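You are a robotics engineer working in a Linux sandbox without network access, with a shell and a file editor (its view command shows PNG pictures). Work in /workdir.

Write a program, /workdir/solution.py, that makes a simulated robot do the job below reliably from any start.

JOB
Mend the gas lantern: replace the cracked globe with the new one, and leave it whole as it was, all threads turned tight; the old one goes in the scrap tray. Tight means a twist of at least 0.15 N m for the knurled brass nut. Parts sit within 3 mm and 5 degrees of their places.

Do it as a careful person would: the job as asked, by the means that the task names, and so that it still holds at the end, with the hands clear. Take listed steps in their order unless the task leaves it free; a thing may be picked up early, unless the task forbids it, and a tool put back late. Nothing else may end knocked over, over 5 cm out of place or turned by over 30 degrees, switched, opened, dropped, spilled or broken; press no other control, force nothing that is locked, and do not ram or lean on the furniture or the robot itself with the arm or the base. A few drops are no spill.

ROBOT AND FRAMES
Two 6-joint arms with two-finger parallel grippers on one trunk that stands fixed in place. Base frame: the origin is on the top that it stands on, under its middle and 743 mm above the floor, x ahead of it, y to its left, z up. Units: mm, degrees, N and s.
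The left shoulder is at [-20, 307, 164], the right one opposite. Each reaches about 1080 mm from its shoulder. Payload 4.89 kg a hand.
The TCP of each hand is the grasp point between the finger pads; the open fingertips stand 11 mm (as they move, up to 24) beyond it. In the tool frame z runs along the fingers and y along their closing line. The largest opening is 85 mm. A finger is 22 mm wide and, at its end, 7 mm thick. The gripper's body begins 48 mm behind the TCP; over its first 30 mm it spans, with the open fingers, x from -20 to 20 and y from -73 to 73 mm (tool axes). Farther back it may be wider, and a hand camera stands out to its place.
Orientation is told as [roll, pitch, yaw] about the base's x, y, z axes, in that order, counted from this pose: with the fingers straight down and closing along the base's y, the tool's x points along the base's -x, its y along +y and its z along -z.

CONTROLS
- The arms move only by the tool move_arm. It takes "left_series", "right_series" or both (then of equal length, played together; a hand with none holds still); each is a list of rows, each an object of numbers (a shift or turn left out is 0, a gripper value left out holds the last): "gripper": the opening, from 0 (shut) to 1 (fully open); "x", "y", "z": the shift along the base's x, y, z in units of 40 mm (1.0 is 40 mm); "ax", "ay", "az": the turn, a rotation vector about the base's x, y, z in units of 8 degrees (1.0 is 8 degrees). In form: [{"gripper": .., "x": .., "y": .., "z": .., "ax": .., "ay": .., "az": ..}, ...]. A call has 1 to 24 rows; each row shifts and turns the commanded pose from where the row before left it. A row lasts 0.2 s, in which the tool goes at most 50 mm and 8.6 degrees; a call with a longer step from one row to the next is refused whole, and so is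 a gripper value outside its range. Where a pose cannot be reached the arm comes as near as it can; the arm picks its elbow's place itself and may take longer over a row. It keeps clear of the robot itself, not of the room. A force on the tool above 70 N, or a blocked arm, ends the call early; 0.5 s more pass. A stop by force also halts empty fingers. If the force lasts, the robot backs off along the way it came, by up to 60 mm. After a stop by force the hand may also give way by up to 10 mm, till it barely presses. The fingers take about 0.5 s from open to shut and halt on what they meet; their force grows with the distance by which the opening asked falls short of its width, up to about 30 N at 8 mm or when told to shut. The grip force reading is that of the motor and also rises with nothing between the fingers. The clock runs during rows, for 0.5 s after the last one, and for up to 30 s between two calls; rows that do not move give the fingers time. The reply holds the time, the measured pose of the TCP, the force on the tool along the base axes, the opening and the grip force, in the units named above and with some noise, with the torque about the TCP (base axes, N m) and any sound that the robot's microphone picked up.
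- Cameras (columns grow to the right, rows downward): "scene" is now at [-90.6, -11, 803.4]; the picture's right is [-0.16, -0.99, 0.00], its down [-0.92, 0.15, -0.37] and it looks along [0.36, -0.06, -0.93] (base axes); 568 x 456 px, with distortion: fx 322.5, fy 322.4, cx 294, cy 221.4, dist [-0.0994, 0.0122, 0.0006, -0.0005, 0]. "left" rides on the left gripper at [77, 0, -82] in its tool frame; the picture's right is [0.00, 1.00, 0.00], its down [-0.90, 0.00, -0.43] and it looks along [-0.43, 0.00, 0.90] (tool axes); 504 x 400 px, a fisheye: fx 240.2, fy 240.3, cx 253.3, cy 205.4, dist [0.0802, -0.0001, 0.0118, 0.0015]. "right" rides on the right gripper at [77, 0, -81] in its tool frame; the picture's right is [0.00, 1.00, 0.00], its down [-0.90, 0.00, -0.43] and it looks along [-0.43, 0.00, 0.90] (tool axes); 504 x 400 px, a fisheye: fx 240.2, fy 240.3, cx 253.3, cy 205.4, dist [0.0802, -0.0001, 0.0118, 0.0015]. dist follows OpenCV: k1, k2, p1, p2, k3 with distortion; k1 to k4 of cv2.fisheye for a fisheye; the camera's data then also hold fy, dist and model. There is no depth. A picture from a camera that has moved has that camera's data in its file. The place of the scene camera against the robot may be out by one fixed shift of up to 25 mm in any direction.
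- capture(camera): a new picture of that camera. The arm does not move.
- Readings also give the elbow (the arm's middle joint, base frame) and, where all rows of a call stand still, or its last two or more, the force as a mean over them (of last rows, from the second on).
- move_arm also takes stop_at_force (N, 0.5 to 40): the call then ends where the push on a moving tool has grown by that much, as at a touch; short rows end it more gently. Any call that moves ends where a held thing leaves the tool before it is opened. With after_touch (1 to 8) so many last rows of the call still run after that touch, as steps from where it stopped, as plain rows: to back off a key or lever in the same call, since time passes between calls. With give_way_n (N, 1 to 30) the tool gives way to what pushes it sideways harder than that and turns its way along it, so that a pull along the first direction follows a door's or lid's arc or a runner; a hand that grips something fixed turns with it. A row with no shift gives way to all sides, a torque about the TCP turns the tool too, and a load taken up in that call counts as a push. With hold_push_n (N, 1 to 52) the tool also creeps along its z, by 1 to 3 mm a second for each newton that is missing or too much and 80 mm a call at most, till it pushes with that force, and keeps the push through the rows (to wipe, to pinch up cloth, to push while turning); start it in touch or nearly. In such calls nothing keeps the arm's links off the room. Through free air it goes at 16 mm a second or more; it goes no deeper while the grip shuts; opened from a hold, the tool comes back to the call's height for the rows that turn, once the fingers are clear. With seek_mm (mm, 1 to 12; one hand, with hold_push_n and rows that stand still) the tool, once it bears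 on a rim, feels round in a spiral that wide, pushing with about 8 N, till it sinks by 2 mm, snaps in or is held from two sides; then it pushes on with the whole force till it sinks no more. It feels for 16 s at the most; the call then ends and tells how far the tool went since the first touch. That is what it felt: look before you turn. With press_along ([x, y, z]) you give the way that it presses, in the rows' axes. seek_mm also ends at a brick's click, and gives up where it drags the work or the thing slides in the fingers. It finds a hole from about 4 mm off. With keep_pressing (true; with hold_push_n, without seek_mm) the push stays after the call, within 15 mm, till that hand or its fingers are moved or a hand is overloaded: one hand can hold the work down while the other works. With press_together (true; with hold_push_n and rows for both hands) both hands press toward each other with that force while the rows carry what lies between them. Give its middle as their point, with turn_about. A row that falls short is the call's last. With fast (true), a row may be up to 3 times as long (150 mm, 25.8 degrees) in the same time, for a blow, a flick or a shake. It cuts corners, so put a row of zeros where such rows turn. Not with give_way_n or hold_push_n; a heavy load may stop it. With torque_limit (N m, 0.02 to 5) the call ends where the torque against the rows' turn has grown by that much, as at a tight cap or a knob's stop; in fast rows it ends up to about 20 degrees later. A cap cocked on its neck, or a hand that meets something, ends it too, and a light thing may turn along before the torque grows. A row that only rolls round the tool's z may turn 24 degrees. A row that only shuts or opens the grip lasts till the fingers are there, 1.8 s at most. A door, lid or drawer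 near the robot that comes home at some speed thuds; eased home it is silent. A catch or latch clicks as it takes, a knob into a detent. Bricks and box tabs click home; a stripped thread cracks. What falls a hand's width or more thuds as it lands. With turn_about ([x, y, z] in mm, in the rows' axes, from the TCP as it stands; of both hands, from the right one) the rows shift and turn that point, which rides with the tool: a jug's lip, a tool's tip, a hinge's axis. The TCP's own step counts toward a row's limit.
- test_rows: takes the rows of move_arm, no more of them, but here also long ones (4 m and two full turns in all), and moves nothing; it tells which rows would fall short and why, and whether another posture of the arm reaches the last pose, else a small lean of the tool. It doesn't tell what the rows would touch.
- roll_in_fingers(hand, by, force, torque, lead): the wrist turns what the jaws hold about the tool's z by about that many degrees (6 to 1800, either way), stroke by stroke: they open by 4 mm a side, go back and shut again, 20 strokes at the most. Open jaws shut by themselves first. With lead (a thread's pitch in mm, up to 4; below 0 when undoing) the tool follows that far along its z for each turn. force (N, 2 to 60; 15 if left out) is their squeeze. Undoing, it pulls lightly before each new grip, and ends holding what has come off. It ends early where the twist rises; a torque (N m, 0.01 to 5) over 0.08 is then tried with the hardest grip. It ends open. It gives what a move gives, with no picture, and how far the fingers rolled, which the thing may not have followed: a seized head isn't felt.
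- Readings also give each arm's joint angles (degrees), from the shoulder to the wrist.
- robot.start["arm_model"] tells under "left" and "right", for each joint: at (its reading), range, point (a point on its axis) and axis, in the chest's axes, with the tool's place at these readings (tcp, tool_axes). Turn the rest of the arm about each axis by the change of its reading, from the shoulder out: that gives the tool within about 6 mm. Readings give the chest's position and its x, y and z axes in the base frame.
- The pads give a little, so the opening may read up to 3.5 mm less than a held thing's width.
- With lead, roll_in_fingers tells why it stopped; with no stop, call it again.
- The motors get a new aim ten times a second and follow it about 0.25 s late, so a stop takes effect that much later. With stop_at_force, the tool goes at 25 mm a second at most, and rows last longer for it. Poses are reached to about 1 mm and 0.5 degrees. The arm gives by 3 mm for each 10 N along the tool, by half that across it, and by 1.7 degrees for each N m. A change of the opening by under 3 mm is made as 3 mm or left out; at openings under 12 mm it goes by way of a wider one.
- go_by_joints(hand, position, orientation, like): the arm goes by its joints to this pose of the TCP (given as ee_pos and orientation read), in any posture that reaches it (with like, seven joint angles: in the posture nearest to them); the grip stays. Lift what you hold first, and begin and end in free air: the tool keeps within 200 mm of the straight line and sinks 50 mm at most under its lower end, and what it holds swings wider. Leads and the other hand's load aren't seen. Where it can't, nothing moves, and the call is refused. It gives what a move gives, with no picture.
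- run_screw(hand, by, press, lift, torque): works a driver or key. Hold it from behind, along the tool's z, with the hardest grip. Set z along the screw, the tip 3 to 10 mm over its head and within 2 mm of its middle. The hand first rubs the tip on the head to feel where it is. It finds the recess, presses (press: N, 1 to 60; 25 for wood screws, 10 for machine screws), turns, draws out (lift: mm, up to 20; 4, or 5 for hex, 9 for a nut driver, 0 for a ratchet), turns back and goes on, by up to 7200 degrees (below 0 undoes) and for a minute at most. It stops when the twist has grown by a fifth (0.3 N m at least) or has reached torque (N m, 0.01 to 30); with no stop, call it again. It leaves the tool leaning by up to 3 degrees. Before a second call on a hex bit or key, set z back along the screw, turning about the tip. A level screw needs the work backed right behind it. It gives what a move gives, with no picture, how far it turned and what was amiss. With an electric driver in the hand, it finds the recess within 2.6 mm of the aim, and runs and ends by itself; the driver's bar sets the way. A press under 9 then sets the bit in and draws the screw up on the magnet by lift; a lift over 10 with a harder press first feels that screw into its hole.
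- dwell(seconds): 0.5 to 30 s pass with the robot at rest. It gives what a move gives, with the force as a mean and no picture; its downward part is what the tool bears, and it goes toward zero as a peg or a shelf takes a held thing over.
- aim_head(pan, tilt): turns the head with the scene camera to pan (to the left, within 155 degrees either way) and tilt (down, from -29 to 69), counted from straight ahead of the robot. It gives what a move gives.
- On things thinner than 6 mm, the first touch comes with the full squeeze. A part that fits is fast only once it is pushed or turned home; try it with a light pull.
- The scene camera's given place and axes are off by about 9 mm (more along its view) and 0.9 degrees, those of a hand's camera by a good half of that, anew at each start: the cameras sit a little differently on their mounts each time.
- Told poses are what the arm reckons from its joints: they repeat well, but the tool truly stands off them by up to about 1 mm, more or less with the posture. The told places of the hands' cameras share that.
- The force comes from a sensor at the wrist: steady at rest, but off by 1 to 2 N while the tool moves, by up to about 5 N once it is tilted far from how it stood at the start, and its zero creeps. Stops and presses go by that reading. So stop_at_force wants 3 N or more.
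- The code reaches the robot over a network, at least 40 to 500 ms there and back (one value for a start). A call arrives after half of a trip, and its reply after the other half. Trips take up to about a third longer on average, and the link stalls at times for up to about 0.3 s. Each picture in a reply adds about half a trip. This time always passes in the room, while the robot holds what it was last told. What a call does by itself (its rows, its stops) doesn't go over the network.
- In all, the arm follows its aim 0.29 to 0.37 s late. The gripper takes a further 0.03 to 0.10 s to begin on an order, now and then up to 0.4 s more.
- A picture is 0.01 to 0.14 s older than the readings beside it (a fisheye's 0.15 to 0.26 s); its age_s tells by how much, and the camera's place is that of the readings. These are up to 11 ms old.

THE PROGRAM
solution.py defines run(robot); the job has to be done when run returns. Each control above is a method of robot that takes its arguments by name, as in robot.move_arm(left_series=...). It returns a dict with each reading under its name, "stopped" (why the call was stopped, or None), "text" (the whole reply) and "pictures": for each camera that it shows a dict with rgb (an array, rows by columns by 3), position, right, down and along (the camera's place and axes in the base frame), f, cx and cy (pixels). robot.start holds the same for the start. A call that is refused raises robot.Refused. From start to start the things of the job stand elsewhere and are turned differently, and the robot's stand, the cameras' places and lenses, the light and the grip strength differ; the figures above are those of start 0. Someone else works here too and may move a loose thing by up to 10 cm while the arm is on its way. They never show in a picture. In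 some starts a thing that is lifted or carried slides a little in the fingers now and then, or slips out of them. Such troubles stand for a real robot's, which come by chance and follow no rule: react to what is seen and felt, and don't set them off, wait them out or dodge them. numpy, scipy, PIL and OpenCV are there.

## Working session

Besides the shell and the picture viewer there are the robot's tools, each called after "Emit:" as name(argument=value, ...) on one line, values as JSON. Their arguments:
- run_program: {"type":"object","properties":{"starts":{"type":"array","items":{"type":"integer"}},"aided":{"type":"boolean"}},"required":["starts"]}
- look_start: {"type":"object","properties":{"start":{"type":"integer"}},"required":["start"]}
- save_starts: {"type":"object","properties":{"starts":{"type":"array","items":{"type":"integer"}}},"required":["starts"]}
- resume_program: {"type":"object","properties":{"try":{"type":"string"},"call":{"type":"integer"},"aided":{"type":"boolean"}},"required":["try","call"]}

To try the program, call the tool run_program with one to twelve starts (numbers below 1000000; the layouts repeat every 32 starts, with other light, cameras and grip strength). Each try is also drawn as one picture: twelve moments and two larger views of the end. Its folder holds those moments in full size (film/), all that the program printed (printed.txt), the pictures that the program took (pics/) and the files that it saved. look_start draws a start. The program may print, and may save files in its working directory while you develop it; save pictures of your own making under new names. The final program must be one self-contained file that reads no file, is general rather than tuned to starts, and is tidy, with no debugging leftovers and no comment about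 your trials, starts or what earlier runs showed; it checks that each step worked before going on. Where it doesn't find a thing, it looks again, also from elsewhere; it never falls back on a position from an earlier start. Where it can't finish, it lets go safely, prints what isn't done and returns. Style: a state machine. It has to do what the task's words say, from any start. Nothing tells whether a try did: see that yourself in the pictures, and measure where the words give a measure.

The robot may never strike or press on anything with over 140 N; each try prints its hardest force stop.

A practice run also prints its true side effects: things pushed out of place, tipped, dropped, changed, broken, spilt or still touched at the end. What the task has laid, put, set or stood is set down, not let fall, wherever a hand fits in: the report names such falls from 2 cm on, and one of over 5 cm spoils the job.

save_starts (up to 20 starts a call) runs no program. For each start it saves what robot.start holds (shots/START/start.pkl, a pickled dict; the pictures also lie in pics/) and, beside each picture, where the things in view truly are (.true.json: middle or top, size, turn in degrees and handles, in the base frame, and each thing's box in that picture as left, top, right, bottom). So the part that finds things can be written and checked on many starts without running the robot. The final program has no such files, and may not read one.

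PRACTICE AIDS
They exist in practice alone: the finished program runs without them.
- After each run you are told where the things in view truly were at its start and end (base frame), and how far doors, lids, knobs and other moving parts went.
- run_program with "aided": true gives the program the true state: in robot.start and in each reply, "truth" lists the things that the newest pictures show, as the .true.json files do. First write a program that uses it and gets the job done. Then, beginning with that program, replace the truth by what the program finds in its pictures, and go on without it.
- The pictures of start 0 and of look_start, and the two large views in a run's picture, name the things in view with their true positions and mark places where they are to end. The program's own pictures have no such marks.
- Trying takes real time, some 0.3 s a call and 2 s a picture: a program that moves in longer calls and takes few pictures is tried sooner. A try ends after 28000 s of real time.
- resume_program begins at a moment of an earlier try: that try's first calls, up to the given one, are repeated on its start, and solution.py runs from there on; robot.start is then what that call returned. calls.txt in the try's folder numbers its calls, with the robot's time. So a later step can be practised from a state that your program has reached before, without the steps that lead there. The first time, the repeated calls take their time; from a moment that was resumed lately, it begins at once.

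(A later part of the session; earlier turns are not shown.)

```bash
cd /workdir; cat src/d_vision.py src/e_things.py
```

```text
# ------------------------------------------------------------------- vision

def ramp(value, low, high):
    return np.clip((value - low) / (high - low), 0, 1)


def fingertip_depth(opening):
    return 24.6 - 13.6 * (opening / FULL_OPENING) ** 2


def gripper_boxes(position, axes, opening):
    """Boxes (middle, axes, half sizes) round the fingers and the palm."""
    tip, inner = fingertip_depth(opening), opening / 2
    spans = [(11, inner, inner + 8, tip - 20, tip), (11, inner, inner + 14, tip - 40, tip - 20),
             (14, inner, inner + 30, tip - 60, tip - 40), (19, inner / 2 + 8, inner + 32, -78, tip - 50),
             (14, 0, 45, -78, -50)]
    return [(position + axes @ [0, side * (y0 + y1) / 2, (z0 + z1) / 2], axes,
             np.array([x, (y1 - y0) / 2, (z1 - z0) / 2]))
            for x, y0, y1, z0, z1 in spans for side in (1, -1)]


class View:
    """A picture of a hand's fisheye camera. mount is the hand's correction of the camera's pose."""

    COARSE = 2

    def __init__(self, picture, mount):
        self.mount = mount
        self.told_place = np.array(picture["position"], float)
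        self.told_axes = np.column_stack([picture[key] for key in ("right", "down", "along")])
        self.focal = np.array([picture["f"], picture["fy"]])
        self.centre = np.array([picture["cx"], picture["cy"]])
        self.distortion = np.r_[np.array(picture["dist"])[::-1], 1.0]
        self.rgb = cv2.GaussianBlur(picture["rgb"].astype(np.float32), (0, 0), 0.7)
        self.slopes = [cv2.Scharr(self.rgb, -1, dx, 1 - dx, scale=1 / 32) for dx in (1, 0)]
        self.grain = self._grain()
        self.colours = self._colours()
        rows, columns = np.mgrid[:self.rgb.shape[0]:self.COARSE, :self.rgb.shape[1]:self.COARSE]
        self.own_rays = self._own_rays(np.stack([columns, rows], axis=-1))
        self.free_depth = np.where(self.own_rays[..., 2] > 0.48, 1e4, 0).astype(np.float32)

    def _grain(self):
        """The edges' direction at each pixel as a doubled angle, near 1 long at a clear edge."""
        dx, dy = self.slopes
        xx, yy, xy = (cv2.GaussianBlur(dot(a, b), (0, 0), 1.1) for a, b in ((dx, dx), (dy, dy), (dx, dy)))
        return np.dstack([xx - yy, 2 * xy]) / (xx + yy + 30)[..., None]

    def _colours(self):
        """Maps from 0 to 1 of the colours that matter, some of them judged against the table's wood."""
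        red, green, blue = np.moveaxis(np.log(self.rgb + 8), -1, 0)
        tints = np.dstack([red - green, green - blue, np.maximum(red, green)])
        desk = self.sample(tints, self.project(grid(range(-100, 500, 15), range(-400, 400, 15), [0])))
        warm = (desk[:, 0] + desk[:, 1] > 0.25) & (desk[:, 0] < 0.6)
        redder, yellower, lighter = np.moveaxis(tints - np.median(desk[warm | ~warm.any()], axis=0), -1, 0)
        return {"blue": ramp(green - red, 0.05, 0.25) * ramp(blue - green, 0, 0.12),
                "red": ramp(red - green, 0.55, 0.85),
                "brass": ramp(yellower, 0.08, 0.3) * ramp(red - green, 0.8, 0.6),
                "pale": (ramp(redder + yellower, -0.03, -0.18) * ramp(blue - red, 0.4, 0.2)
                         * ramp(lighter, -1.0, -0.6)),
                "wood": ramp(np.hypot(redder, yellower), 0.3, 0.15) * ramp(lighter, -0.7, -0.4),
                "shade": cv2.GaussianBlur(self.rgb[..., 0], (0, 0), 2.0)}

    def _bend(self, angle):
        return angle * np.polyval(self.distortion, angle ** 2)

    def _own_rays(self, pixels):
        flat = (pixels - self.centre) / self.focal
        angles = np.linspace(0, 1.5, 300)
        angle = np.interp(np.linalg.norm(flat, axis=-1, keepdims=True), self._bend(angles), angles)
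        return np.concatenate([unit(flat) * np.sin(angle), np.cos(angle)], axis=-1)

    @property
    def place(self):
        return self.told_place + self.told_axes @ self.mount[:3]

    @property
    def axes(self):
        return self.told_axes @ turn(self.mount[3:])

    def project(self, points):
        own = (points - self.place) @ self.axes
        aside = np.hypot(own[..., 0], own[..., 1]) + 1e-9
        scale = self._bend(np.minimum(np.arctan2(aside, own[..., 2]), 1.5)) / aside
        return self.centre + self.focal * own[..., :2] * scale[..., None]

    def normals(self, points, ahead):
        """Pixels of points on a curve and the curve's normals there; ahead lies a little farther along."""
        pixels = self.project(points)
        return pixels, unit(self.project(ahead) - pixels)[..., ::-1] * [1, -1]

    @staticmethod
    def sample(image, pixels, mode=cv2.INTER_LINEAR):
        flat = pixels.reshape(-1, 2).astype(np.float32)
        table = np.resize(flat, (len(flat) // 1024 + 1, 1024, 2))
        values = cv2.remap(image, table, None, mode).reshape(table.shape[0] * 1024, -1)
        return values[:len(flat)].reshape(pixels.shape[:-1] + image.shape[2:])

    def shows(self, points, pixels=None):
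        pixels = self.project(points) if pixels is None else pixels
        free = self.sample(self.free_depth, pixels / self.COARSE, cv2.INTER_NEAREST)
        return free > np.linalg.norm(points - self.place, axis=-1)

    def hide_box(self, middle, axes, half):
        """Mark what lies behind this box as not shown."""
        rays = (self.own_rays @ (self.axes.T @ axes) + 1e-9).astype(np.float32)
        centre, spread = ((middle - self.place) @ axes).astype(np.float32) / rays, np.abs(np.float32(half) / rays)
        near = np.maximum.reduce(np.moveaxis(centre - spread, -1, 0).copy())
        far = np.minimum.reduce(np.moveaxis(centre + spread, -1, 0).copy())
        np.minimum(self.free_depth, near, out=self.free_depth, where=(near < far) & (near > 0))

    def hide_capsule(self, a, b, radius):
        middle, way = np.add(a, b) / 2, np.subtract(b, a)
        aside = unit(np.cross(way, middle - self.place))
        self.hide_box(middle, np.column_stack([unit(way), aside, np.cross(unit(way), aside)]),
                      np.array([np.linalg.norm(way) / 2 + 0.8 * radius, radius, 0.7 * radius]))

    def behind(self, things):
        """A copy of the view in which what lies behind these round things is not shown."""
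        view = copy.copy(self)
        for thing in things:
            rings = [to_base(thing.pose, ring(radius + 2, height, 24)) for radius, height in thing.shape.profile]
            for band in map(np.vstack, zip(rings, rings[1:])):
                outline = cv2.convexHull(np.int32(self.project(band) / self.COARSE + 0.5))
                depth = float(np.linalg.norm(band - self.place, axis=1).min())
                view.free_depth = np.minimum(view.free_depth, cv2.fillConvexPoly(view.free_depth.copy(), outline, depth))
        return view


def eyes_of(view, poses):
    """The camera's place in the frame of each pose."""
    return np.einsum("nij,ni->nj", frame_of(poses), view.place - poses[:, :3])


class Shape:
    """How a thing looks: patches of its colour, and an outline that subclasses give."""

    def __init__(self, colour, patches):
        self.colour, self.patches = colour, patches

    def hides(self, points, eyes):
        return np.zeros((len(eyes), points.shape[1]), bool)

    def project_patches(self, view, poses):
        points = to_base(poses, self.patches)
        pixels = view.project(points)
        return pixels, view.shows(points, pixels) & ~self.hides(self.patches[None], eyes_of(view, poses))

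    def face_match(self, views, poses):
        """For each pose, how well the thing's face has its colour (0 to 1)."""
        total, count = 0.0, 0.1 * len(self.patches)
        for view in views:
            pixels, shown = self.project_patches(view, poses)
            total = total + dot(view.sample(view.colours[self.colour], pixels), shown)
            count = count + shown.sum(axis=1)
        return total / count

    def edge_match(self, views, poses):
        """For each pose, how well the pictures' edges run along the thing's outline (up to 1)."""
        total, count = 0.0, 0.0
        for view in views:
            own, tangents, real = self.outline(eyes_of(view, poses), spacing=3.0)
            points = to_base(poses, own)
            pixels, normals = view.normals(points, to_base(poses, own + 0.1 * tangents))
            nx, ny = np.moveaxis(normals, -1, 0)
            grain = view.sample(view.grain, pixels)
            shown = real & view.shows(points, pixels)
            total = total + dot(grain[..., 0] * (nx * nx - ny * ny) + grain[..., 1] * 2 * nx * ny, shown)
            count = count + shown.sum(axis=1) + 0.2 * real.sum(axis=1) / len(views)
        return total / count

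    def match(self, views, poses):
        return self.edge_match(views, poses) * (0.4 + 0.6 * self.face_match(views, poses))


class Round(Shape):
    """A thing turned about its axis.

    profile: corners (radius, height, 1 where it shows as a line) from foot to top.
    painted: rings (radius, height) on which it has its colour.
    glass: its lines show on the far side too.
    """

    def __init__(self, colour, profile, painted, glass=False):
        super().__init__(colour, np.vstack([ring(radius, height) for radius, height in painted]))
        self.profile, self.marked = np.array(profile, float)[:, :2], np.array(profile)[:, 2] > 0
        self.radius, self.height = self.profile.max(axis=0)
        self.glass = glass

    def outline(self, eyes, spacing):
        """Edge points in the thing's frame, their tangents, and which of them each eye sees."""
        away, facing = np.hypot(eyes[:, :1], eyes[:, 1:2]) + 1e-6, bearing(eyes)[:, None]
        slants = np.vstack([[1, 0], np.diff(self.profile, axis=0), [-1, 0]])
        points, tangents, real = [], [], []
        for (radius, height), marked, below, above in zip(self.profile, self.marked, slants, slants[1:]):
            angles = np.linspace(0, 360, int(8 + 12 * np.sqrt(radius) / spacing), endpoint=False)
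            sight = away * np.cos(np.radians(angles)) - radius, eyes[:, 2:] - height
            lower, upper = (dh * sight[0] - dr * sight[1] > 0 for dr, dh in (below, above))
            points.append(radius * compass(facing + angles) + height * UP)
            tangents.append(compass(facing + angles + 90))
            real.append(lower | upper | self.glass if marked else lower ^ upper)
            dr, dh = above
            if 4 < dh < 75 and dr <= 0.1 * dh:
                graze = (radius + dr / dh * sight[1]) / away
                count = int(1 + 3 * np.sqrt(dh) / spacing)
                share = np.tile((np.arange(count) + 0.5) / count, 2)[:, None]
                outward = compass(facing + np.degrees(np.arccos(np.clip(graze, -1, 1))) * np.repeat([1, -1], count))
                points.append((radius + share * dr) * outward + (height + share * dh) * UP)
                tangents.append(unit(dr * outward + dh * UP))
                real.append(np.repeat(np.abs(graze) < 0.8, 2 * count, axis=1))
        points = np.hstack(points)
        return points, np.hstack(tangents), np.hstack(real) & (self.glass or ~self.hides(points, eyes))

    def hides(self, points, eyes, margin=-0.15):
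        """Which points lie behind the thing, as seen from the eyes above it."""
        sight = eyes[:, None] - points
        drift = sight[..., :2] / np.maximum(sight[..., 2:], 1.0)
        hidden = np.zeros(sight.shape[:2], bool)
        for radius, height in self.profile:
            rise = height - points[..., 2]
            crossing = points[..., :2] + rise[..., None] * drift
            hidden |= (rise > 0.1) & (np.hypot(crossing[..., 0], crossing[..., 1]) < radius + margin)
        return hidden


class Flat(Shape):
    """A rectangle, given by its corners; shares places patches on it."""

    def __init__(self, colour, corners, shares):
        self.corners = np.array(corners, float)
        super().__init__(colour, self.corners[0] + shares @ (self.corners[[1, 3]] - self.corners[0]))

    def outline(self, eyes, spacing):
        sides = np.roll(self.corners, -1, axis=0) - self.corners
        shares = np.linspace(0.1, 0.9, int(36 / spacing))[:, None, None]
        points = (self.corners + shares * sides).reshape(1, -1, 3)
        return points, unit(sides + 0 * shares).reshape(1, -1, 3), np.ones((len(eyes), points.shape[1]), bool)


class Print(Flat):
    """A printed sheet, known by where it has ink and where bare paper."""

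    def __init__(self, corners, size, ink, paper):
        super().__init__("pale", corners, np.vstack([ink, paper]) / size)
        self.pattern = np.r_[np.zeros(len(ink)), np.ones(len(paper))]

    def hides(self, points, eyes):
        front = unit(np.cross(*(self.corners[[1, 3]] - self.corners[0])))
        return np.repeat(unit(eyes - self.corners.mean(axis=0)) @ front[:, None] < 0.2, points.shape[1], axis=1)

    def face_match(self, views, poses):
        total, count = 0.0, 0.6
        for view in views:
            pixels, shown = self.project_patches(view, poses)
            share, paper = shown / (shown.sum(axis=1, keepdims=True) + 1e-6), shown * self.pattern
            seen, printed = (shown * (values - dot(values, share)[:, None])
                             for values in (view.sample(view.colours["shade"], pixels), self.pattern))
            likeness = dot(seen, unit(printed)) / np.sqrt(dot(seen, seen) + 100 * shown.sum(axis=1) + 1)
            paleness = dot(view.sample(view.colours[self.colour], pixels), paper) / (paper.sum(axis=1) + 1)
            weight = dot(printed, printed) / (len(self.pattern) * self.pattern.var())
            total, count = total + weight * likeness * (0.4 + 0.6 * paleness), count + weight
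        return total / count

    def match(self, views, poses):
        return self.face_match(views, poses) + 0.3 * self.edge_match(views, poses)


def find_edges(view, shape, pose, reach):
    """Outline points (in the thing's frame) with the nearest clear edge to each, within reach pixels."""
    own, tangents, real = (part[0] for part in shape.outline(eyes_of(view, pose[None]), spacing=1.0))
    shown = real & view.shows(to_base(pose, own))
    own, tangents = own[shown], tangents[shown]
    pixels, normals = view.normals(to_base(pose, own), to_base(pose, own + 0.1 * tangents))
    along = normals[:, ::-1] * [-1, 1]
    steps = np.arange(-reach - 0.5, reach + 0.6, 0.5)
    probes = (pixels[:, None] + steps[:, None] * normals[:, None]
              + np.array([-1.2, 0, 1.2])[:, None, None, None] * along[:, None])
    slope = np.stack([view.sample(image, probes, cv2.INTER_CUBIC).mean(axis=0) for image in view.slopes], axis=-1)
    strength, skew = (np.linalg.norm(dot(slope, way[:, None, None]), axis=-1) for way in (normals, along))
    before, here, after = strength[:, :-2], strength[:, 1:-1], strength[:, 2:]
    clarity = here / (here + 6) * ((here > before) & (here >= after) & (here > 2.5 * skew[:, 1:-1] + 1.5))
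    best = np.arange(len(own)), np.argmax(clarity * np.exp(-0.5 * (steps[1:-1] / reach) ** 2), axis=1)
    offset = steps[1:-1] + 0.25 * (after - before) / np.maximum(2 * here - before - after, 1e-6)
    return own, pixels + np.clip(offset[best], -reach, reach)[:, None] * normals, normals, clarity[best]


def refine(views, shape, guess, spread, mount_spread=None, reaches=(4, 3, 2, 2, 1.5, 1.5)):
    """Fit a pose to the edges in the views; spread says how far off the guess may be.

    With mount_spread, the mount that the views share is fitted too.
    """
    mount = views[0].mount
    spread = np.r_[spread, [] if mount_spread is None else mount_spread]
    prior = np.r_[guess, np.zeros(6)][:len(spread)]
    values = np.r_[guess, mount][:len(spread)]

    def misses(values):
        mount[:len(values) - 6] = values[6:]
        return np.concatenate([dot(view.project(to_base(values[:6], own)) - pixels, normals)
                               for view, (own, pixels, normals, _) in zip(views, edges)])

    for reach in reaches:
        edges = [find_edges(view, shape, values[:6], reach) for view in views]
        clarity = np.concatenate([found[3] for found in edges])
        slopes = np.column_stack([misses(values + step) - misses(values) for step in 0.01 * np.eye(len(values))]) * 100
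        for _ in range(4):
            miss = misses(values)
            weighted = slopes.T * clarity / (1 + (3 * miss / reach) ** 2)
            values = values - np.linalg.solve(weighted @ slopes + np.diag(spread ** -2.0),
                                              weighted @ miss + (values - prior) / spread ** 2)
    return values[:6]


def best_of(poses, rate, views, count):
    scores = np.concatenate([rate(views, batch) for batch in np.array_split(poses, 1 + len(poses) // 2000)])
    return poses[np.argsort(-scores)[:count]]


def search(views, shape, poses, play, spread):
    """The pose that fits best, near one of these, and its score.

    play: how far the truth may lie from the nearest of the poses.
    spread: how far the last fit to the edges may move it.
    """
    if not len(poses):
        return None, 0.0
    poses = best_of(poses, shape.face_match, views, 4000)
    scatter = np.random.default_rng(0).uniform(-1, 1, (4, 20, 16, 6))
    scatter[:, :, 0] = 0
    for offsets, scale in zip(scatter, (1, 0.7, 0.45, 0.25)):
        poses = best_of(poses, shape.match, views, 20)
        poses = (poses[:, None] + scale * offsets[:len(poses)] * play).reshape(-1, 6)
    pose = best_of(poses, shape.match, views, 1)[0]
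    if spread is not None:
        pose = refine(views, shape, pose, spread)
    return pose, shape.match(views, pose[None])[0]


# ------------------------------------------------------- things of the job

GLOBE_SEAT, HOOD_SEAT, NUT_TIGHT, NUT_LOOSE, ROD_TOP = 98.0, 160.0, 202.0, 208.0, 214.0
THREAD_PITCH, MOST_TURNING, TIGHT_TORQUE = 1.0, 11 * 360.0, 0.25
TRAY_WIDTH, TRAY_HEIGHT, TRAY_FLOOR, BOARD = 138.0, 28.0, 4.0, 6.0

NUT_PROFILE = [(14.2, 1.2, 0), (14.3, 12, 0), (13.8, 15.6, 1), (11.85, 18.1, 1)]
HOOD_PROFILE = [(47.3, 1, 0), (47.5, 3.1, 0), (29.7, 16.2, 1), (19.5, 22.4, 0), (18.7, 42, 1), (3.9, 42, 1)]
GLOBE_PROFILE = [(25.7, 0.5, 1), (29, 0.5, 0), (28.9, 59.5, 1), (28.8, 70, 1), (25.7, 70, 1)]
TANK_PROFILE = [(58, 0.5, 0), (58.3, 11, 1), (58.3, 28, 1), (58, 38, 0), (50, 53, 0), (28, 62, 0),
                (34, 98, 0), (34.2, 105, 1), (31, 105, 1)]
ROD_TIP = [(3, 212.8, 0), (2, 214, 1)]

NUT = Round("brass", NUT_PROFILE, [(4, 18.1), (10, 18.1), (14.5, 8)])
HOOD = Round("blue", HOOD_PROFILE, [(42, 8), (25, 20), (12, 42)])
GLOBE = Round("pale", GLOBE_PROFILE, [(27.3, 70), (29, 50), (29, 20)], glass=True)
TRAY = Flat("red", [(-70, -70, 23), (70, -70, 23), (70, 70, 23), (-70, 70, 23)],
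            grid(np.linspace(0.06, 0.94, 5), np.linspace(0.06, 0.94, 5)))
LEAFLET = Print([(-210, -96, 0), (210, -96, 0), (210, 53, 264), (-210, 53, 264)], (420, 300),
                ink=[(317, 63), (377, 63), (332, 37), (362, 37), (332, 89), (362, 89), (198, 38), (222, 38),
                     (211, 100), (66, 163), (86, 163), (345, 221), (75, 77), (50, 285), (110, 285), (170, 285)],
                paper=np.vstack([grid((25, 140, 270), (25, 80, 160, 215)), grid((250, 320, 390), [287]),
                                 grid((110, 305, 395), (175, 205))]))


def lifted(profile, rise):
    return [(radius, height + rise, marked) for radius, height, marked in profile]


def lantern_shape(with_hood, nut_height):
    """The lantern at a stage of the work; nut_height is None while the nut is off."""
    painted = [(55, 45), (45, 56), (42, HOOD_SEAT + 8), (25, HOOD_SEAT + 20)]
    if not with_hood:
        return Round("blue", TANK_PROFILE + [(3, 105, 0), (3, 158, 0)] + ROD_TIP, painted[:2])
    hooded = TANK_PROFILE + lifted(HOOD_PROFILE, HOOD_SEAT)
    if nut_height is None:
        return Round("blue", hooded + [(3, NUT_TIGHT, 0)] + ROD_TIP, painted)
    return Round("blue", hooded[:-1] + lifted(NUT_PROFILE, max(nut_height, NUT_TIGHT)), painted)
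```

```bash
cd /workdir; cat src/f_scene.py
```

```text
# -------------------------------------------------------------------- scene

@dataclass(eq=False)
class Thing:
    """What is known of a thing.

    step: spacing of the grid on which it is searched for.
    freedom: how far a fit may change its height, its tilt and its yaw.
    scores: the least match at which it counts as still in its place, and as found in a new one.
    views: while it is lost, the pictures taken since.
    """
    name: str
    shape: Shape
    step: float
    freedom: tuple
    scores: tuple
    pose: np.ndarray = None
    lost: bool = False
    views: list = field(default_factory=list)

    @property
    def top(self):
        return self.top_in(self.pose)

    def top_in(self, pose):
        return pose[:3] + self.shape.patches[:, 2].max() * axis_of(pose)

    def ranged(self, pose, view, point, normal):
        """A picture tells direction far better than distance: slide the top along the line of sight into a plane."""
        sight = self.top_in(pose) - view.place
        return pose + np.r_[sight * dot(point - self.top_in(pose), normal) / dot(sight, normal), 0, 0, 0]

    def fit(self, views, centre, radius, step, rises=(0,), freedom=None):
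        """The pose round centre that fits the views best, and its score."""
        height, tilt, yaw = np.maximum(freedom or self.freedom, 0.01)
        across = step * np.arange(-(radius // step), radius // step + 1)
        poses = centre + grid(across, across, rises, [0], [0], range(0, 90, 15) if yaw > 1 else [0])
        return search(views, self.shape, poses, [0.7 * step, 0.7 * step, 0.7 * height, 1.2 * tilt, 1.2 * tilt, 3 * yaw],
                      [3, 3, height, tilt, tilt, yaw])


@dataclass(eq=False)
class Part(Thing):
    """A part of the lantern: its width in the fingers, the TCP's height over its foot, its foot's over the table."""
    width: float = 0.0
    grip_height: float = 0.0
    seat: float = 0.0

    @property
    def opening(self):
        return self.width + 24

    def hold(self, pitch):
        """The hold from above, with the tool pitched about the fingers' closing line."""
        axes = turn([0, pitch, 0]) @ FINGERS_DOWN
        pads = self.grip_height - 15 + 9 * abs(np.sin(np.radians(pitch)))
        return pads * UP - 15 * axes[:, 2], axes


class Scene:
    """Where the things are, as far as pictures and touch have told."""

    MIDDLE, EXTENT = np.array([200.0, 0.0, 0.0]), 520

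    def __init__(self):
        self.table = 0.0
        self.lantern = Thing("lantern", lantern_shape(True, NUT_TIGHT), 8, (0, 0, 0), (0.2, 0.27))
        self.tray = Thing("scrap tray", TRAY, 12, (0, 0, 3), (0.3, 0.5))
        self.nut = Part("nut", NUT, 5, (3, 4, 0), (0.2, 0.38), width=28, grip_height=28, seat=NUT_LOOSE)
        self.hood = Part("hood", HOOD, 6, (3, 1.5, 0), (0.2, 0.28), width=36, grip_height=45, seat=HOOD_SEAT)
        self.old_globe, self.new_globe = (
            Part(name, GLOBE, 6, (3, tilt, 0), scores, width=58, grip_height=73, seat=GLOBE_SEAT)
            for name, tilt, scores in (("cracked globe", 0, (0.16, 0.3)), ("new globe", 6, (0.22, 0.42))))
        self.parts = [self.nut, self.hood, self.old_globe, self.new_globe]
        self.mounted = {self.old_globe: GLOBE_SEAT, self.hood: HOOD_SEAT, self.nut: NUT_TIGHT}
        self.leaflet = None
        self.overview = []

    @property
    def things(self):
        return [self.lantern, self.tray] + self.parts

    def known(self, things):
        return [thing for thing in things if thing.pose is not None]

    def on_axis(self, height):
        return at_height(self.lantern.pose, self.table + height)

    def restack(self):
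        """Bring the mounted parts' poses and the lantern's look in line with their heights."""
        for part, height in self.mounted.items():
            part.pose = upright(self.on_axis(height))
        self.lantern.shape = lantern_shape(self.hood in self.mounted, self.mounted.get(self.nut))

    def mount(self, part, height):
        self.mounted[part] = height
        self.restack()

    def is_seated(self, part):
        return self.mounted.get(part, np.inf) <= part.seat

    def in_tray(self, part):
        offset = (part.pose[:3] - self.tray.pose[:3]) @ frame_of(self.tray.pose)
        return np.abs(offset[:2]).max() < TRAY_WIDTH / 2 - 22 and offset[2] < TRAY_HEIGHT / 2

    def lift_at(self, pose):
        """How far a part in this pose has to go straight up to be in free air."""
        on_rod = level_distance(pose, self.lantern.pose) < 20
        return max(self.table + ROD_TOP + 30 - pose[2], 45.0) if on_rod else 55.0

    def obstacles(self, without=()):
        found = HEAD_STAND + ([self.leaflet] if self.leaflet else [])
        for thing in self.known(thing for thing in self.things if thing not in without):
            if thing is self.lantern:
                found += [pillar(thing.pose, *size) for size in ((60, 62), (38, 108), (12, ROD_TOP))]
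            elif thing is self.tray:
                found.append(fence(thing.pose[:3], thing.pose[5], TRAY_WIDTH, TRAY_HEIGHT))
            else:
                found.append(pillar(thing.top, thing.shape.radius + level_distance(thing.top, thing.pose), 0))
        return found

    def spot_lantern(self, views):
        """Find the lantern roughly, in pictures of cameras whose mounts are not yet measured."""
        across = range(-self.EXTENT, self.EXTENT, 8)
        poses = upright(self.MIDDLE + grid(across, across, [self.table]))
        pose, score = max((search([view], self.lantern.shape, poses, [6, 6, 14, 0, 0, 0], None) for view in views),
                          key=lambda found: found[1])
        self.lantern.lost = score < 0.25
        if not self.lantern.lost:
            self.lantern.pose = upright(at_height(pose, self.table))
            self.restack()
        return not self.lantern.lost

    def spot_leaflet(self, views, margin):
        """Note the leaflet's stand as an obstacle, if the views show one."""
        places = grid(range(-400, 700, 20), range(-500, 501, 20), [self.table], range(-180, 180, 8))
        pose, score = search([view.behind(self.known([self.lantern])) for view in views], LEAFLET,
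                             upright(places[:, :3], places[:, 3]), [14, 14, 5, 0, 0, 5], None)
        if score > 0.42:
            self.leaflet = tent(at_height(pose, self.table), pose[5], 420, 193, (53, 264), margin)

    def fit_mount(self, views):
        """Fit the mount of a camera, and the lantern's place, to views of the lantern from several sides."""
        mount, shape = views[0].mount, self.lantern.shape
        mount[:] = 0
        poses = upright(self.on_axis(0) + grid(range(-36, 37, 6), range(-36, 37, 6), range(-30, 31, 10)))
        fits = [(view, *search([view], shape, poses, [4, 4, 6, 0, 0, 0], [5, 5, 5, 0.01, 0.01, 0.01]))
                for view in views]
        weights = np.repeat([max(score, 0.01) ** 4 for _, _, score in fits], 3)
        terms = np.vstack([np.hstack([np.eye(3, 2), -view.told_axes]) for view, _, _ in fits])
        seen = np.concatenate([pose[:3] - self.table * UP for _, pose, _ in fits])
        x, y, *mount[:3] = np.linalg.lstsq(weights[:, None] * terms, weights * seen, rcond=None)[0]
        pose = refine(views, shape, upright([x, y, self.table]), [10, 10, 0.01, 0.01, 0.01, 0.01],
                      mount_spread=[4, 4, 8, 0.4, 0.4, 0.4])
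        if min(shape.match([view], pose[None])[0] for view in views) < self.lantern.scores[1]:
            mount[:] = 0
            self.lose(self.lantern)
            raise Trouble("the pictures of the lantern do not agree")
        self.lantern.pose = pose
        self.restack()

    def lose(self, thing, views=()):
        thing.lost, thing.views = True, list(views)

    def locate(self, thing, views, anywhere=False):
        """Search for a thing in its place, round it, or on the whole table; tells whether it was found."""
        others = [other for other in [self.lantern] + self.parts
                  if other is not thing and not other.lost and not (thing is self.lantern and other in self.mounted)]
        clear = [view.behind(self.known(others)) for view in views]
        rises = (0, 5) if thing in self.parts else (0,)
        fits = []
        if anywhere:
            fits.append(thing.fit(clear, upright(self.MIDDLE + self.table * UP), self.EXTENT, thing.step))
        if thing.pose is not None:
            centre = np.r_[at_height(thing.pose, self.table), thing.pose[3:]]
            fits += [thing.fit(clear, centre, 12, 3, rises), thing.fit(clear, centre, 130, thing.step * 0.7)]
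        if thing in self.parts and thing.pose is not None and level_distance(thing.pose, self.lantern.pose) < 30:
            fits.append(self.fit_on_lantern(thing, views))
        pose, score = max(fits, key=lambda found: found[1])
        moved = thing.pose is None or level_distance(thing.top_in(pose), thing.top) > 12
        if score < thing.scores[int(moved)]:
            return False
        thing.lost, thing.views = False, []
        self.mounted.pop(thing, None)
        height = pose[2] - self.table
        if height > GLOBE_SEAT / 2:
            self.mounted[thing] = thing.seat if abs(height - thing.seat) < 3.5 else height
        else:
            thing.pose = self.standing(thing, pose, views) if thing in self.parts else pose
        self.restack()
        return True

    def fit_on_lantern(self, part, views):
        pose, score = part.fit(views, upright(self.on_axis(part.seat)), 2, 2, (-3, 0, 3, 6), freedom=(3, 0, 0))
        if part is self.nut and len(views) == 1 and level_distance(views[0].place, pose) > 60:
            pose = part.ranged(pose, views[0], self.on_axis(0), at_height(views[0].place - pose[:3], 0))
        return pose, score

    def standing(self, part, pose, views):
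        """The pose near a fitted one in which the part stands: on the table, on a board, or leaning on its edge."""
        height, lean = pose[2] - self.table, angle_between(axis_of(pose), UP)
        if lean > 3.5:
            level = part.shape.radius * np.sin(np.radians(lean))
        else:
            pose = upright(part.top_in(pose) - part.shape.height * UP, pose[5])
            bare = self.bareness(at_height(pose, self.table) + ring(part.shape.radius + 8, count=24), views)
            level = BOARD if height > 2 + 4 * bare else 0.0
        level = level if abs(level - height) < BOARD else height
        return part.ranged(pose, views[-1], part.top_in(pose) + (level - height) * UP, UP)

    @staticmethod
    def bareness(points, views):
        """The share of bare wood among those of the points (along their last axis) that the views show."""
        shown = np.array([view.shows(points) for view in views])
        wood = shown * [view.sample(view.colours["wood"], view.project(points)) for view in views]
        return wood.max(axis=0).sum(axis=-1) / (shown.max(axis=0).sum(axis=-1) + 1)

    def seat_of(self, part):
        return [upright(self.on_axis(part.seat))]

    def tray_spots(self):
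        offsets = np.vstack([TRAY_FLOOR * UP, ring(24, TRAY_FLOOR)])
        return upright(to_base(self.tray.pose, offsets))

    def table_spots(self, part, arm_bases):
        """Roomy places for a part on bare table among the things that stand on it, the best first."""
        stands = [(base, 66) for base in arm_bases] + [(np.zeros(3), 58), (self.lantern.pose[:3], 58),
                                                       (self.tray.pose[:3], 70), (self.new_globe.pose[:3], 29)]
        hull = cv2.convexHull(np.vstack([foot + ring(radius) for foot, radius in stands])[:, :2].astype(np.float32))
        across = range(-self.EXTENT, self.EXTENT, 20)
        spots = self.MIDDLE + grid(across, across, [self.table])
        inside = np.array([cv2.pointPolygonTest(hull, spot[:2].tolist(), True) for spot in spots]) - part.shape.radius
        room = np.min([gap(spots) for gap in self.obstacles([part]) + [pillar(base, 90, 0) for base in arm_bases]],
                      axis=0) - part.shape.radius
        patch = spots[:, None] + np.vstack([ring(part.shape.radius + 12), ring(part.shape.radius / 2)])
        merit = (np.minimum(room, 60) + 0.5 * np.minimum(inside, 50) + 100 * self.bareness(patch, self.overview)
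                 - 0.05 * level_distance(spots, self.lantern.pose))
        return upright(spots[[i for i in np.argsort(-merit) if inside[i] > -10 and room[i] > 8][:40:2]])
```

```bash
cd /workdir; cat src/g_rig.py
```

```text
# ------------------------------------------------------------ getting about

@dataclass
class Option:
    """A way to work at a place: the hand travels to the first stance and works through the others."""
    cost: float
    hand: Hand
    stances: list
    pose: np.ndarray = None
    hold: tuple = None


def raised(stance, lift):
    return stance + [0, 0, lift, 0, 0, 0]


def sampled(ranking):
    """The head of a ranking and ever fewer of the rest, since neighbours tend to fail alike."""
    return [ranking[place] for place in (0, 1, 2, 4, 7, 11, 16, 23, 32, 45, 64) if place < len(ranking)]


class Rig:
    """Both arms in the scene: takes pictures, and goes places without touching anything."""

    LEAST_ROOM, AMPLE_ROOM = 3.0, 30.0

    def __init__(self, robot, scene):
        self.robot, self.scene = robot, scene
        self.hands = [Hand(robot, name) for name in ("left", "right")]
        self.active = self.hands[0]
        self.random, self.variety = np.random.default_rng(0), 0.0

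    def other(self, hand):
        return self.hands[hand is self.hands[0]]

    def look(self, hand, tare=True):
        """A picture of the hand's camera, with what the robot hides in it marked."""
        hand.rest()
        if tare:
            hand.tare()
        if hand.part:
            hand.part.pose = hand.held_pose
        view = View(self.robot.capture(camera=hand.name)["pictures"][hand.name], hand.mount)
        for middle, axes, half in gripper_boxes(hand.position, hand.axes, hand.opening):
            view.hide_box(middle, axes, half + (1.5 if hand.calibrated else 7))
        other = self.other(hand)
        for limb in hand.limbs(hand.stance)[:3] + other.limbs(other.stance) + [HEAD_POLE]:
            view.hide_capsule(*limb)
        for middle, half in HEAD_FOOT:
            view.hide_box(np.array(middle), np.eye(3), half)
        return view

    def room(self, hand, stances, without=(), opening=None, load=()):
        """Clearance of the stances, supposing that the other arm makes way."""
        other = self.other(hand)
        return hand.arm.clearance(np.array(stances), self.scene.obstacles([*without, hand.part]),
                                  other.limbs(other.stance)[:1], opening or hand.opening, load)

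    def effort(self, hand, stance, room):
        """The cost of working in a stance; after setbacks it varies, so that the next try differs."""
        return (max(self.AMPLE_ROOM - room, 0) + 0.2 * row_count(hand.stance, stance)
                + self.random.uniform(0, self.variety))

    def options(self, hand, part, pose, hold, spin_cost=0.0):
        """The ways to have a hold on a part in this pose, with the hold spun about the part's axis."""
        scene, spins = self.scene, np.arange(-180, 180, 15)
        holds = [tool_at(upright(np.zeros(3), spin), hold) for spin in spins]
        stances = np.array([hand.arm.stance(*tool_at(pose, spun)) for spun in holds])
        without = [part, scene.lantern, *scene.mounted] if level_distance(pose, scene.lantern.pose) < 20 else [part]
        lift = scene.lift_at(pose)
        rooms = np.min([self.room(hand, raised(stances, share * lift), without, part.opening)
                        for share in (0, 0.5, 1)], axis=0)
        return [Option(self.effort(hand, stance, room) + spin_cost * abs(spin), hand,
                       [raised(stance, lift), stance], pose, spun)
                for spin, spun, stance, room in zip(spins, holds, stances, rooms)
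                if room >= self.LEAST_ROOM and abs(stance[3]) < 170]

    def free_arc(self, hand, heights, opening):
        """The widest range of twists that the hand has over the lantern at all these heights."""
        scene, twists = self.scene, np.arange(-160.0, 161, 10)
        rooms = np.min([self.room(hand, [hand.arm.stance_at(scene.on_axis(height), twist) for twist in twists],
                                  [scene.lantern, *scene.mounted], opening) for height in heights], axis=0)
        runs = itertools.groupby(zip(twists, rooms), key=lambda pair: pair[1] >= 3 * self.LEAST_ROOM)
        run = max((list(run) for free, run in runs if free), key=len, default=[(0.0, 0.0)])
        return run[0][0], run[-1][0], np.median([room for _, room in run])

    def go(self, options, sight=()):
        """Travel to the cheapest option to which there is a way, and return that option."""
        for option in sampled(sorted(options, key=lambda option: option.cost)):
            if self.travel(option.hand, option.stances, sight):
                return option
        raise Trouble("there is no free way for the hand")

    def travel(self, hand, stances, sight=()):
        """Go to the first stance if the way there and on through the others is free; tells whether it was.

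        sight: capsules that the other arm should get out of, too.
        """
        route = plan_route(hand.stance, stances[0], lambda tried: self.room(hand, tried, load=hand.load))
        if route is None:
            return False
        whole = route + stances[1:]
        if not (self.make_way(hand, fill_in(whole, density=0.7), sight) and hand.can_follow(whole)):
            return False
        self.active = hand
        hand.follow(route)
        return True

    def slip_past(self, hand, stance):
        """Go to a stance while the other arm stays as it is; tells whether there was a way."""
        other, obstacles = self.other(hand), self.scene.obstacles()
        limbs = other.limbs(other.stance)
        route = plan_route(hand.stance, stance, lambda tried: hand.arm.clearance(tried, obstacles, limbs, hand.opening))
        if route is None or not hand.can_follow(route):
            return False
        hand.follow(route)
        return True

    def make_way(self, hand, stances, sight):
        """Park the other arm clear of these stances, best where it is clear of the later work too."""
        idle, scene, swept = self.other(hand), self.scene, hand.limbs(stances)

        def room(tried, limbs, obstacles=()):
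            return idle.arm.clearance(tried, obstacles, limbs, idle.opening)

        own = room(idle.stance, [])[0]
        free = room(idle.stance, swept)[0] >= min(20, own)
        if free and room(idle.stance, sight)[0] >= min(0, own):
            return True
        headings, now = np.arange(-165, 166, 15), idle.arm.heading(*idle.stance[:2])
        berths = grid(headings, (220, 320, 450), (430, 560, 680), [idle.stance[3]], [0], [0])
        berths[:, 0] -= idle.arm.heading(0, berths[:, 1])
        passing = room(berths, hand.limbs(hand.stance), scene.obstacles()).reshape(len(headings), -1).max(axis=1)
        cut_off = [np.any(passing[(headings - now) * (headings - heading) < 0] < 0) for heading in headings]
        needed = room(berths, swept, scene.obstacles())
        costs = ([row_count(idle.stance, berth) for berth in berths] + 0.03 * berths[:, 1]
                 - 0.5 * np.minimum(needed, 50) - 0.3 * np.minimum(room(berths, sight), 0)
                 + 100 * np.repeat(cut_off, len(berths) // len(headings)))
        for thing in scene.known(thing for thing in scene.things if thing not in scene.mounted):
            later = [hand.arm.stance_at(thing.top + rise * UP, twist) for rise in (20, 150) for twist in (-120, 0, 120)]
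            costs -= 0.08 * np.clip(room(berths, hand.limbs(later)), -100, 30)
        best = [i for i in np.argsort(costs) if needed[i] > 10]
        return any(self.slip_past(idle, berths[i]) for i in sampled(best)) or free

    def look_from_above(self, target):
        """Bring a camera over a place on the table and take a picture."""
        hands = [hand for hand in self.hands if hand.calibrated] or self.hands
        hands = [hand for hand in hands if hand.part] or hands
        target, options = at_height(target, self.scene.table), []
        heights = (400, 480) if self.scene.lantern.lost or hands[0].part else (290, 400)
        views = grid((-80, 0, 80), (-80, 0, 80), heights, range(-150, 151, 60))
        for hand in hands:
            if not hand.part and hand.opening < FULL_OPENING - 5:
                hand.grip(FULL_OPENING)
            stances = [hand.arm.stance_at(target + view[:3], view[3]) for view in views]
            for view, stance, room in zip(views, stances, self.room(hand, stances, load=hand.load)):
                if room > 10 and row_count(hand.stance, stance) > 3:
                    far = 0.1 * (np.hypot(*view[:2]) + view[2])
                    options.append(Option(self.effort(hand, stance, room) + far, hand, [stance]))
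        return self.look(self.go(options, [(target, target + 300 * UP, 50)]).hand)
```

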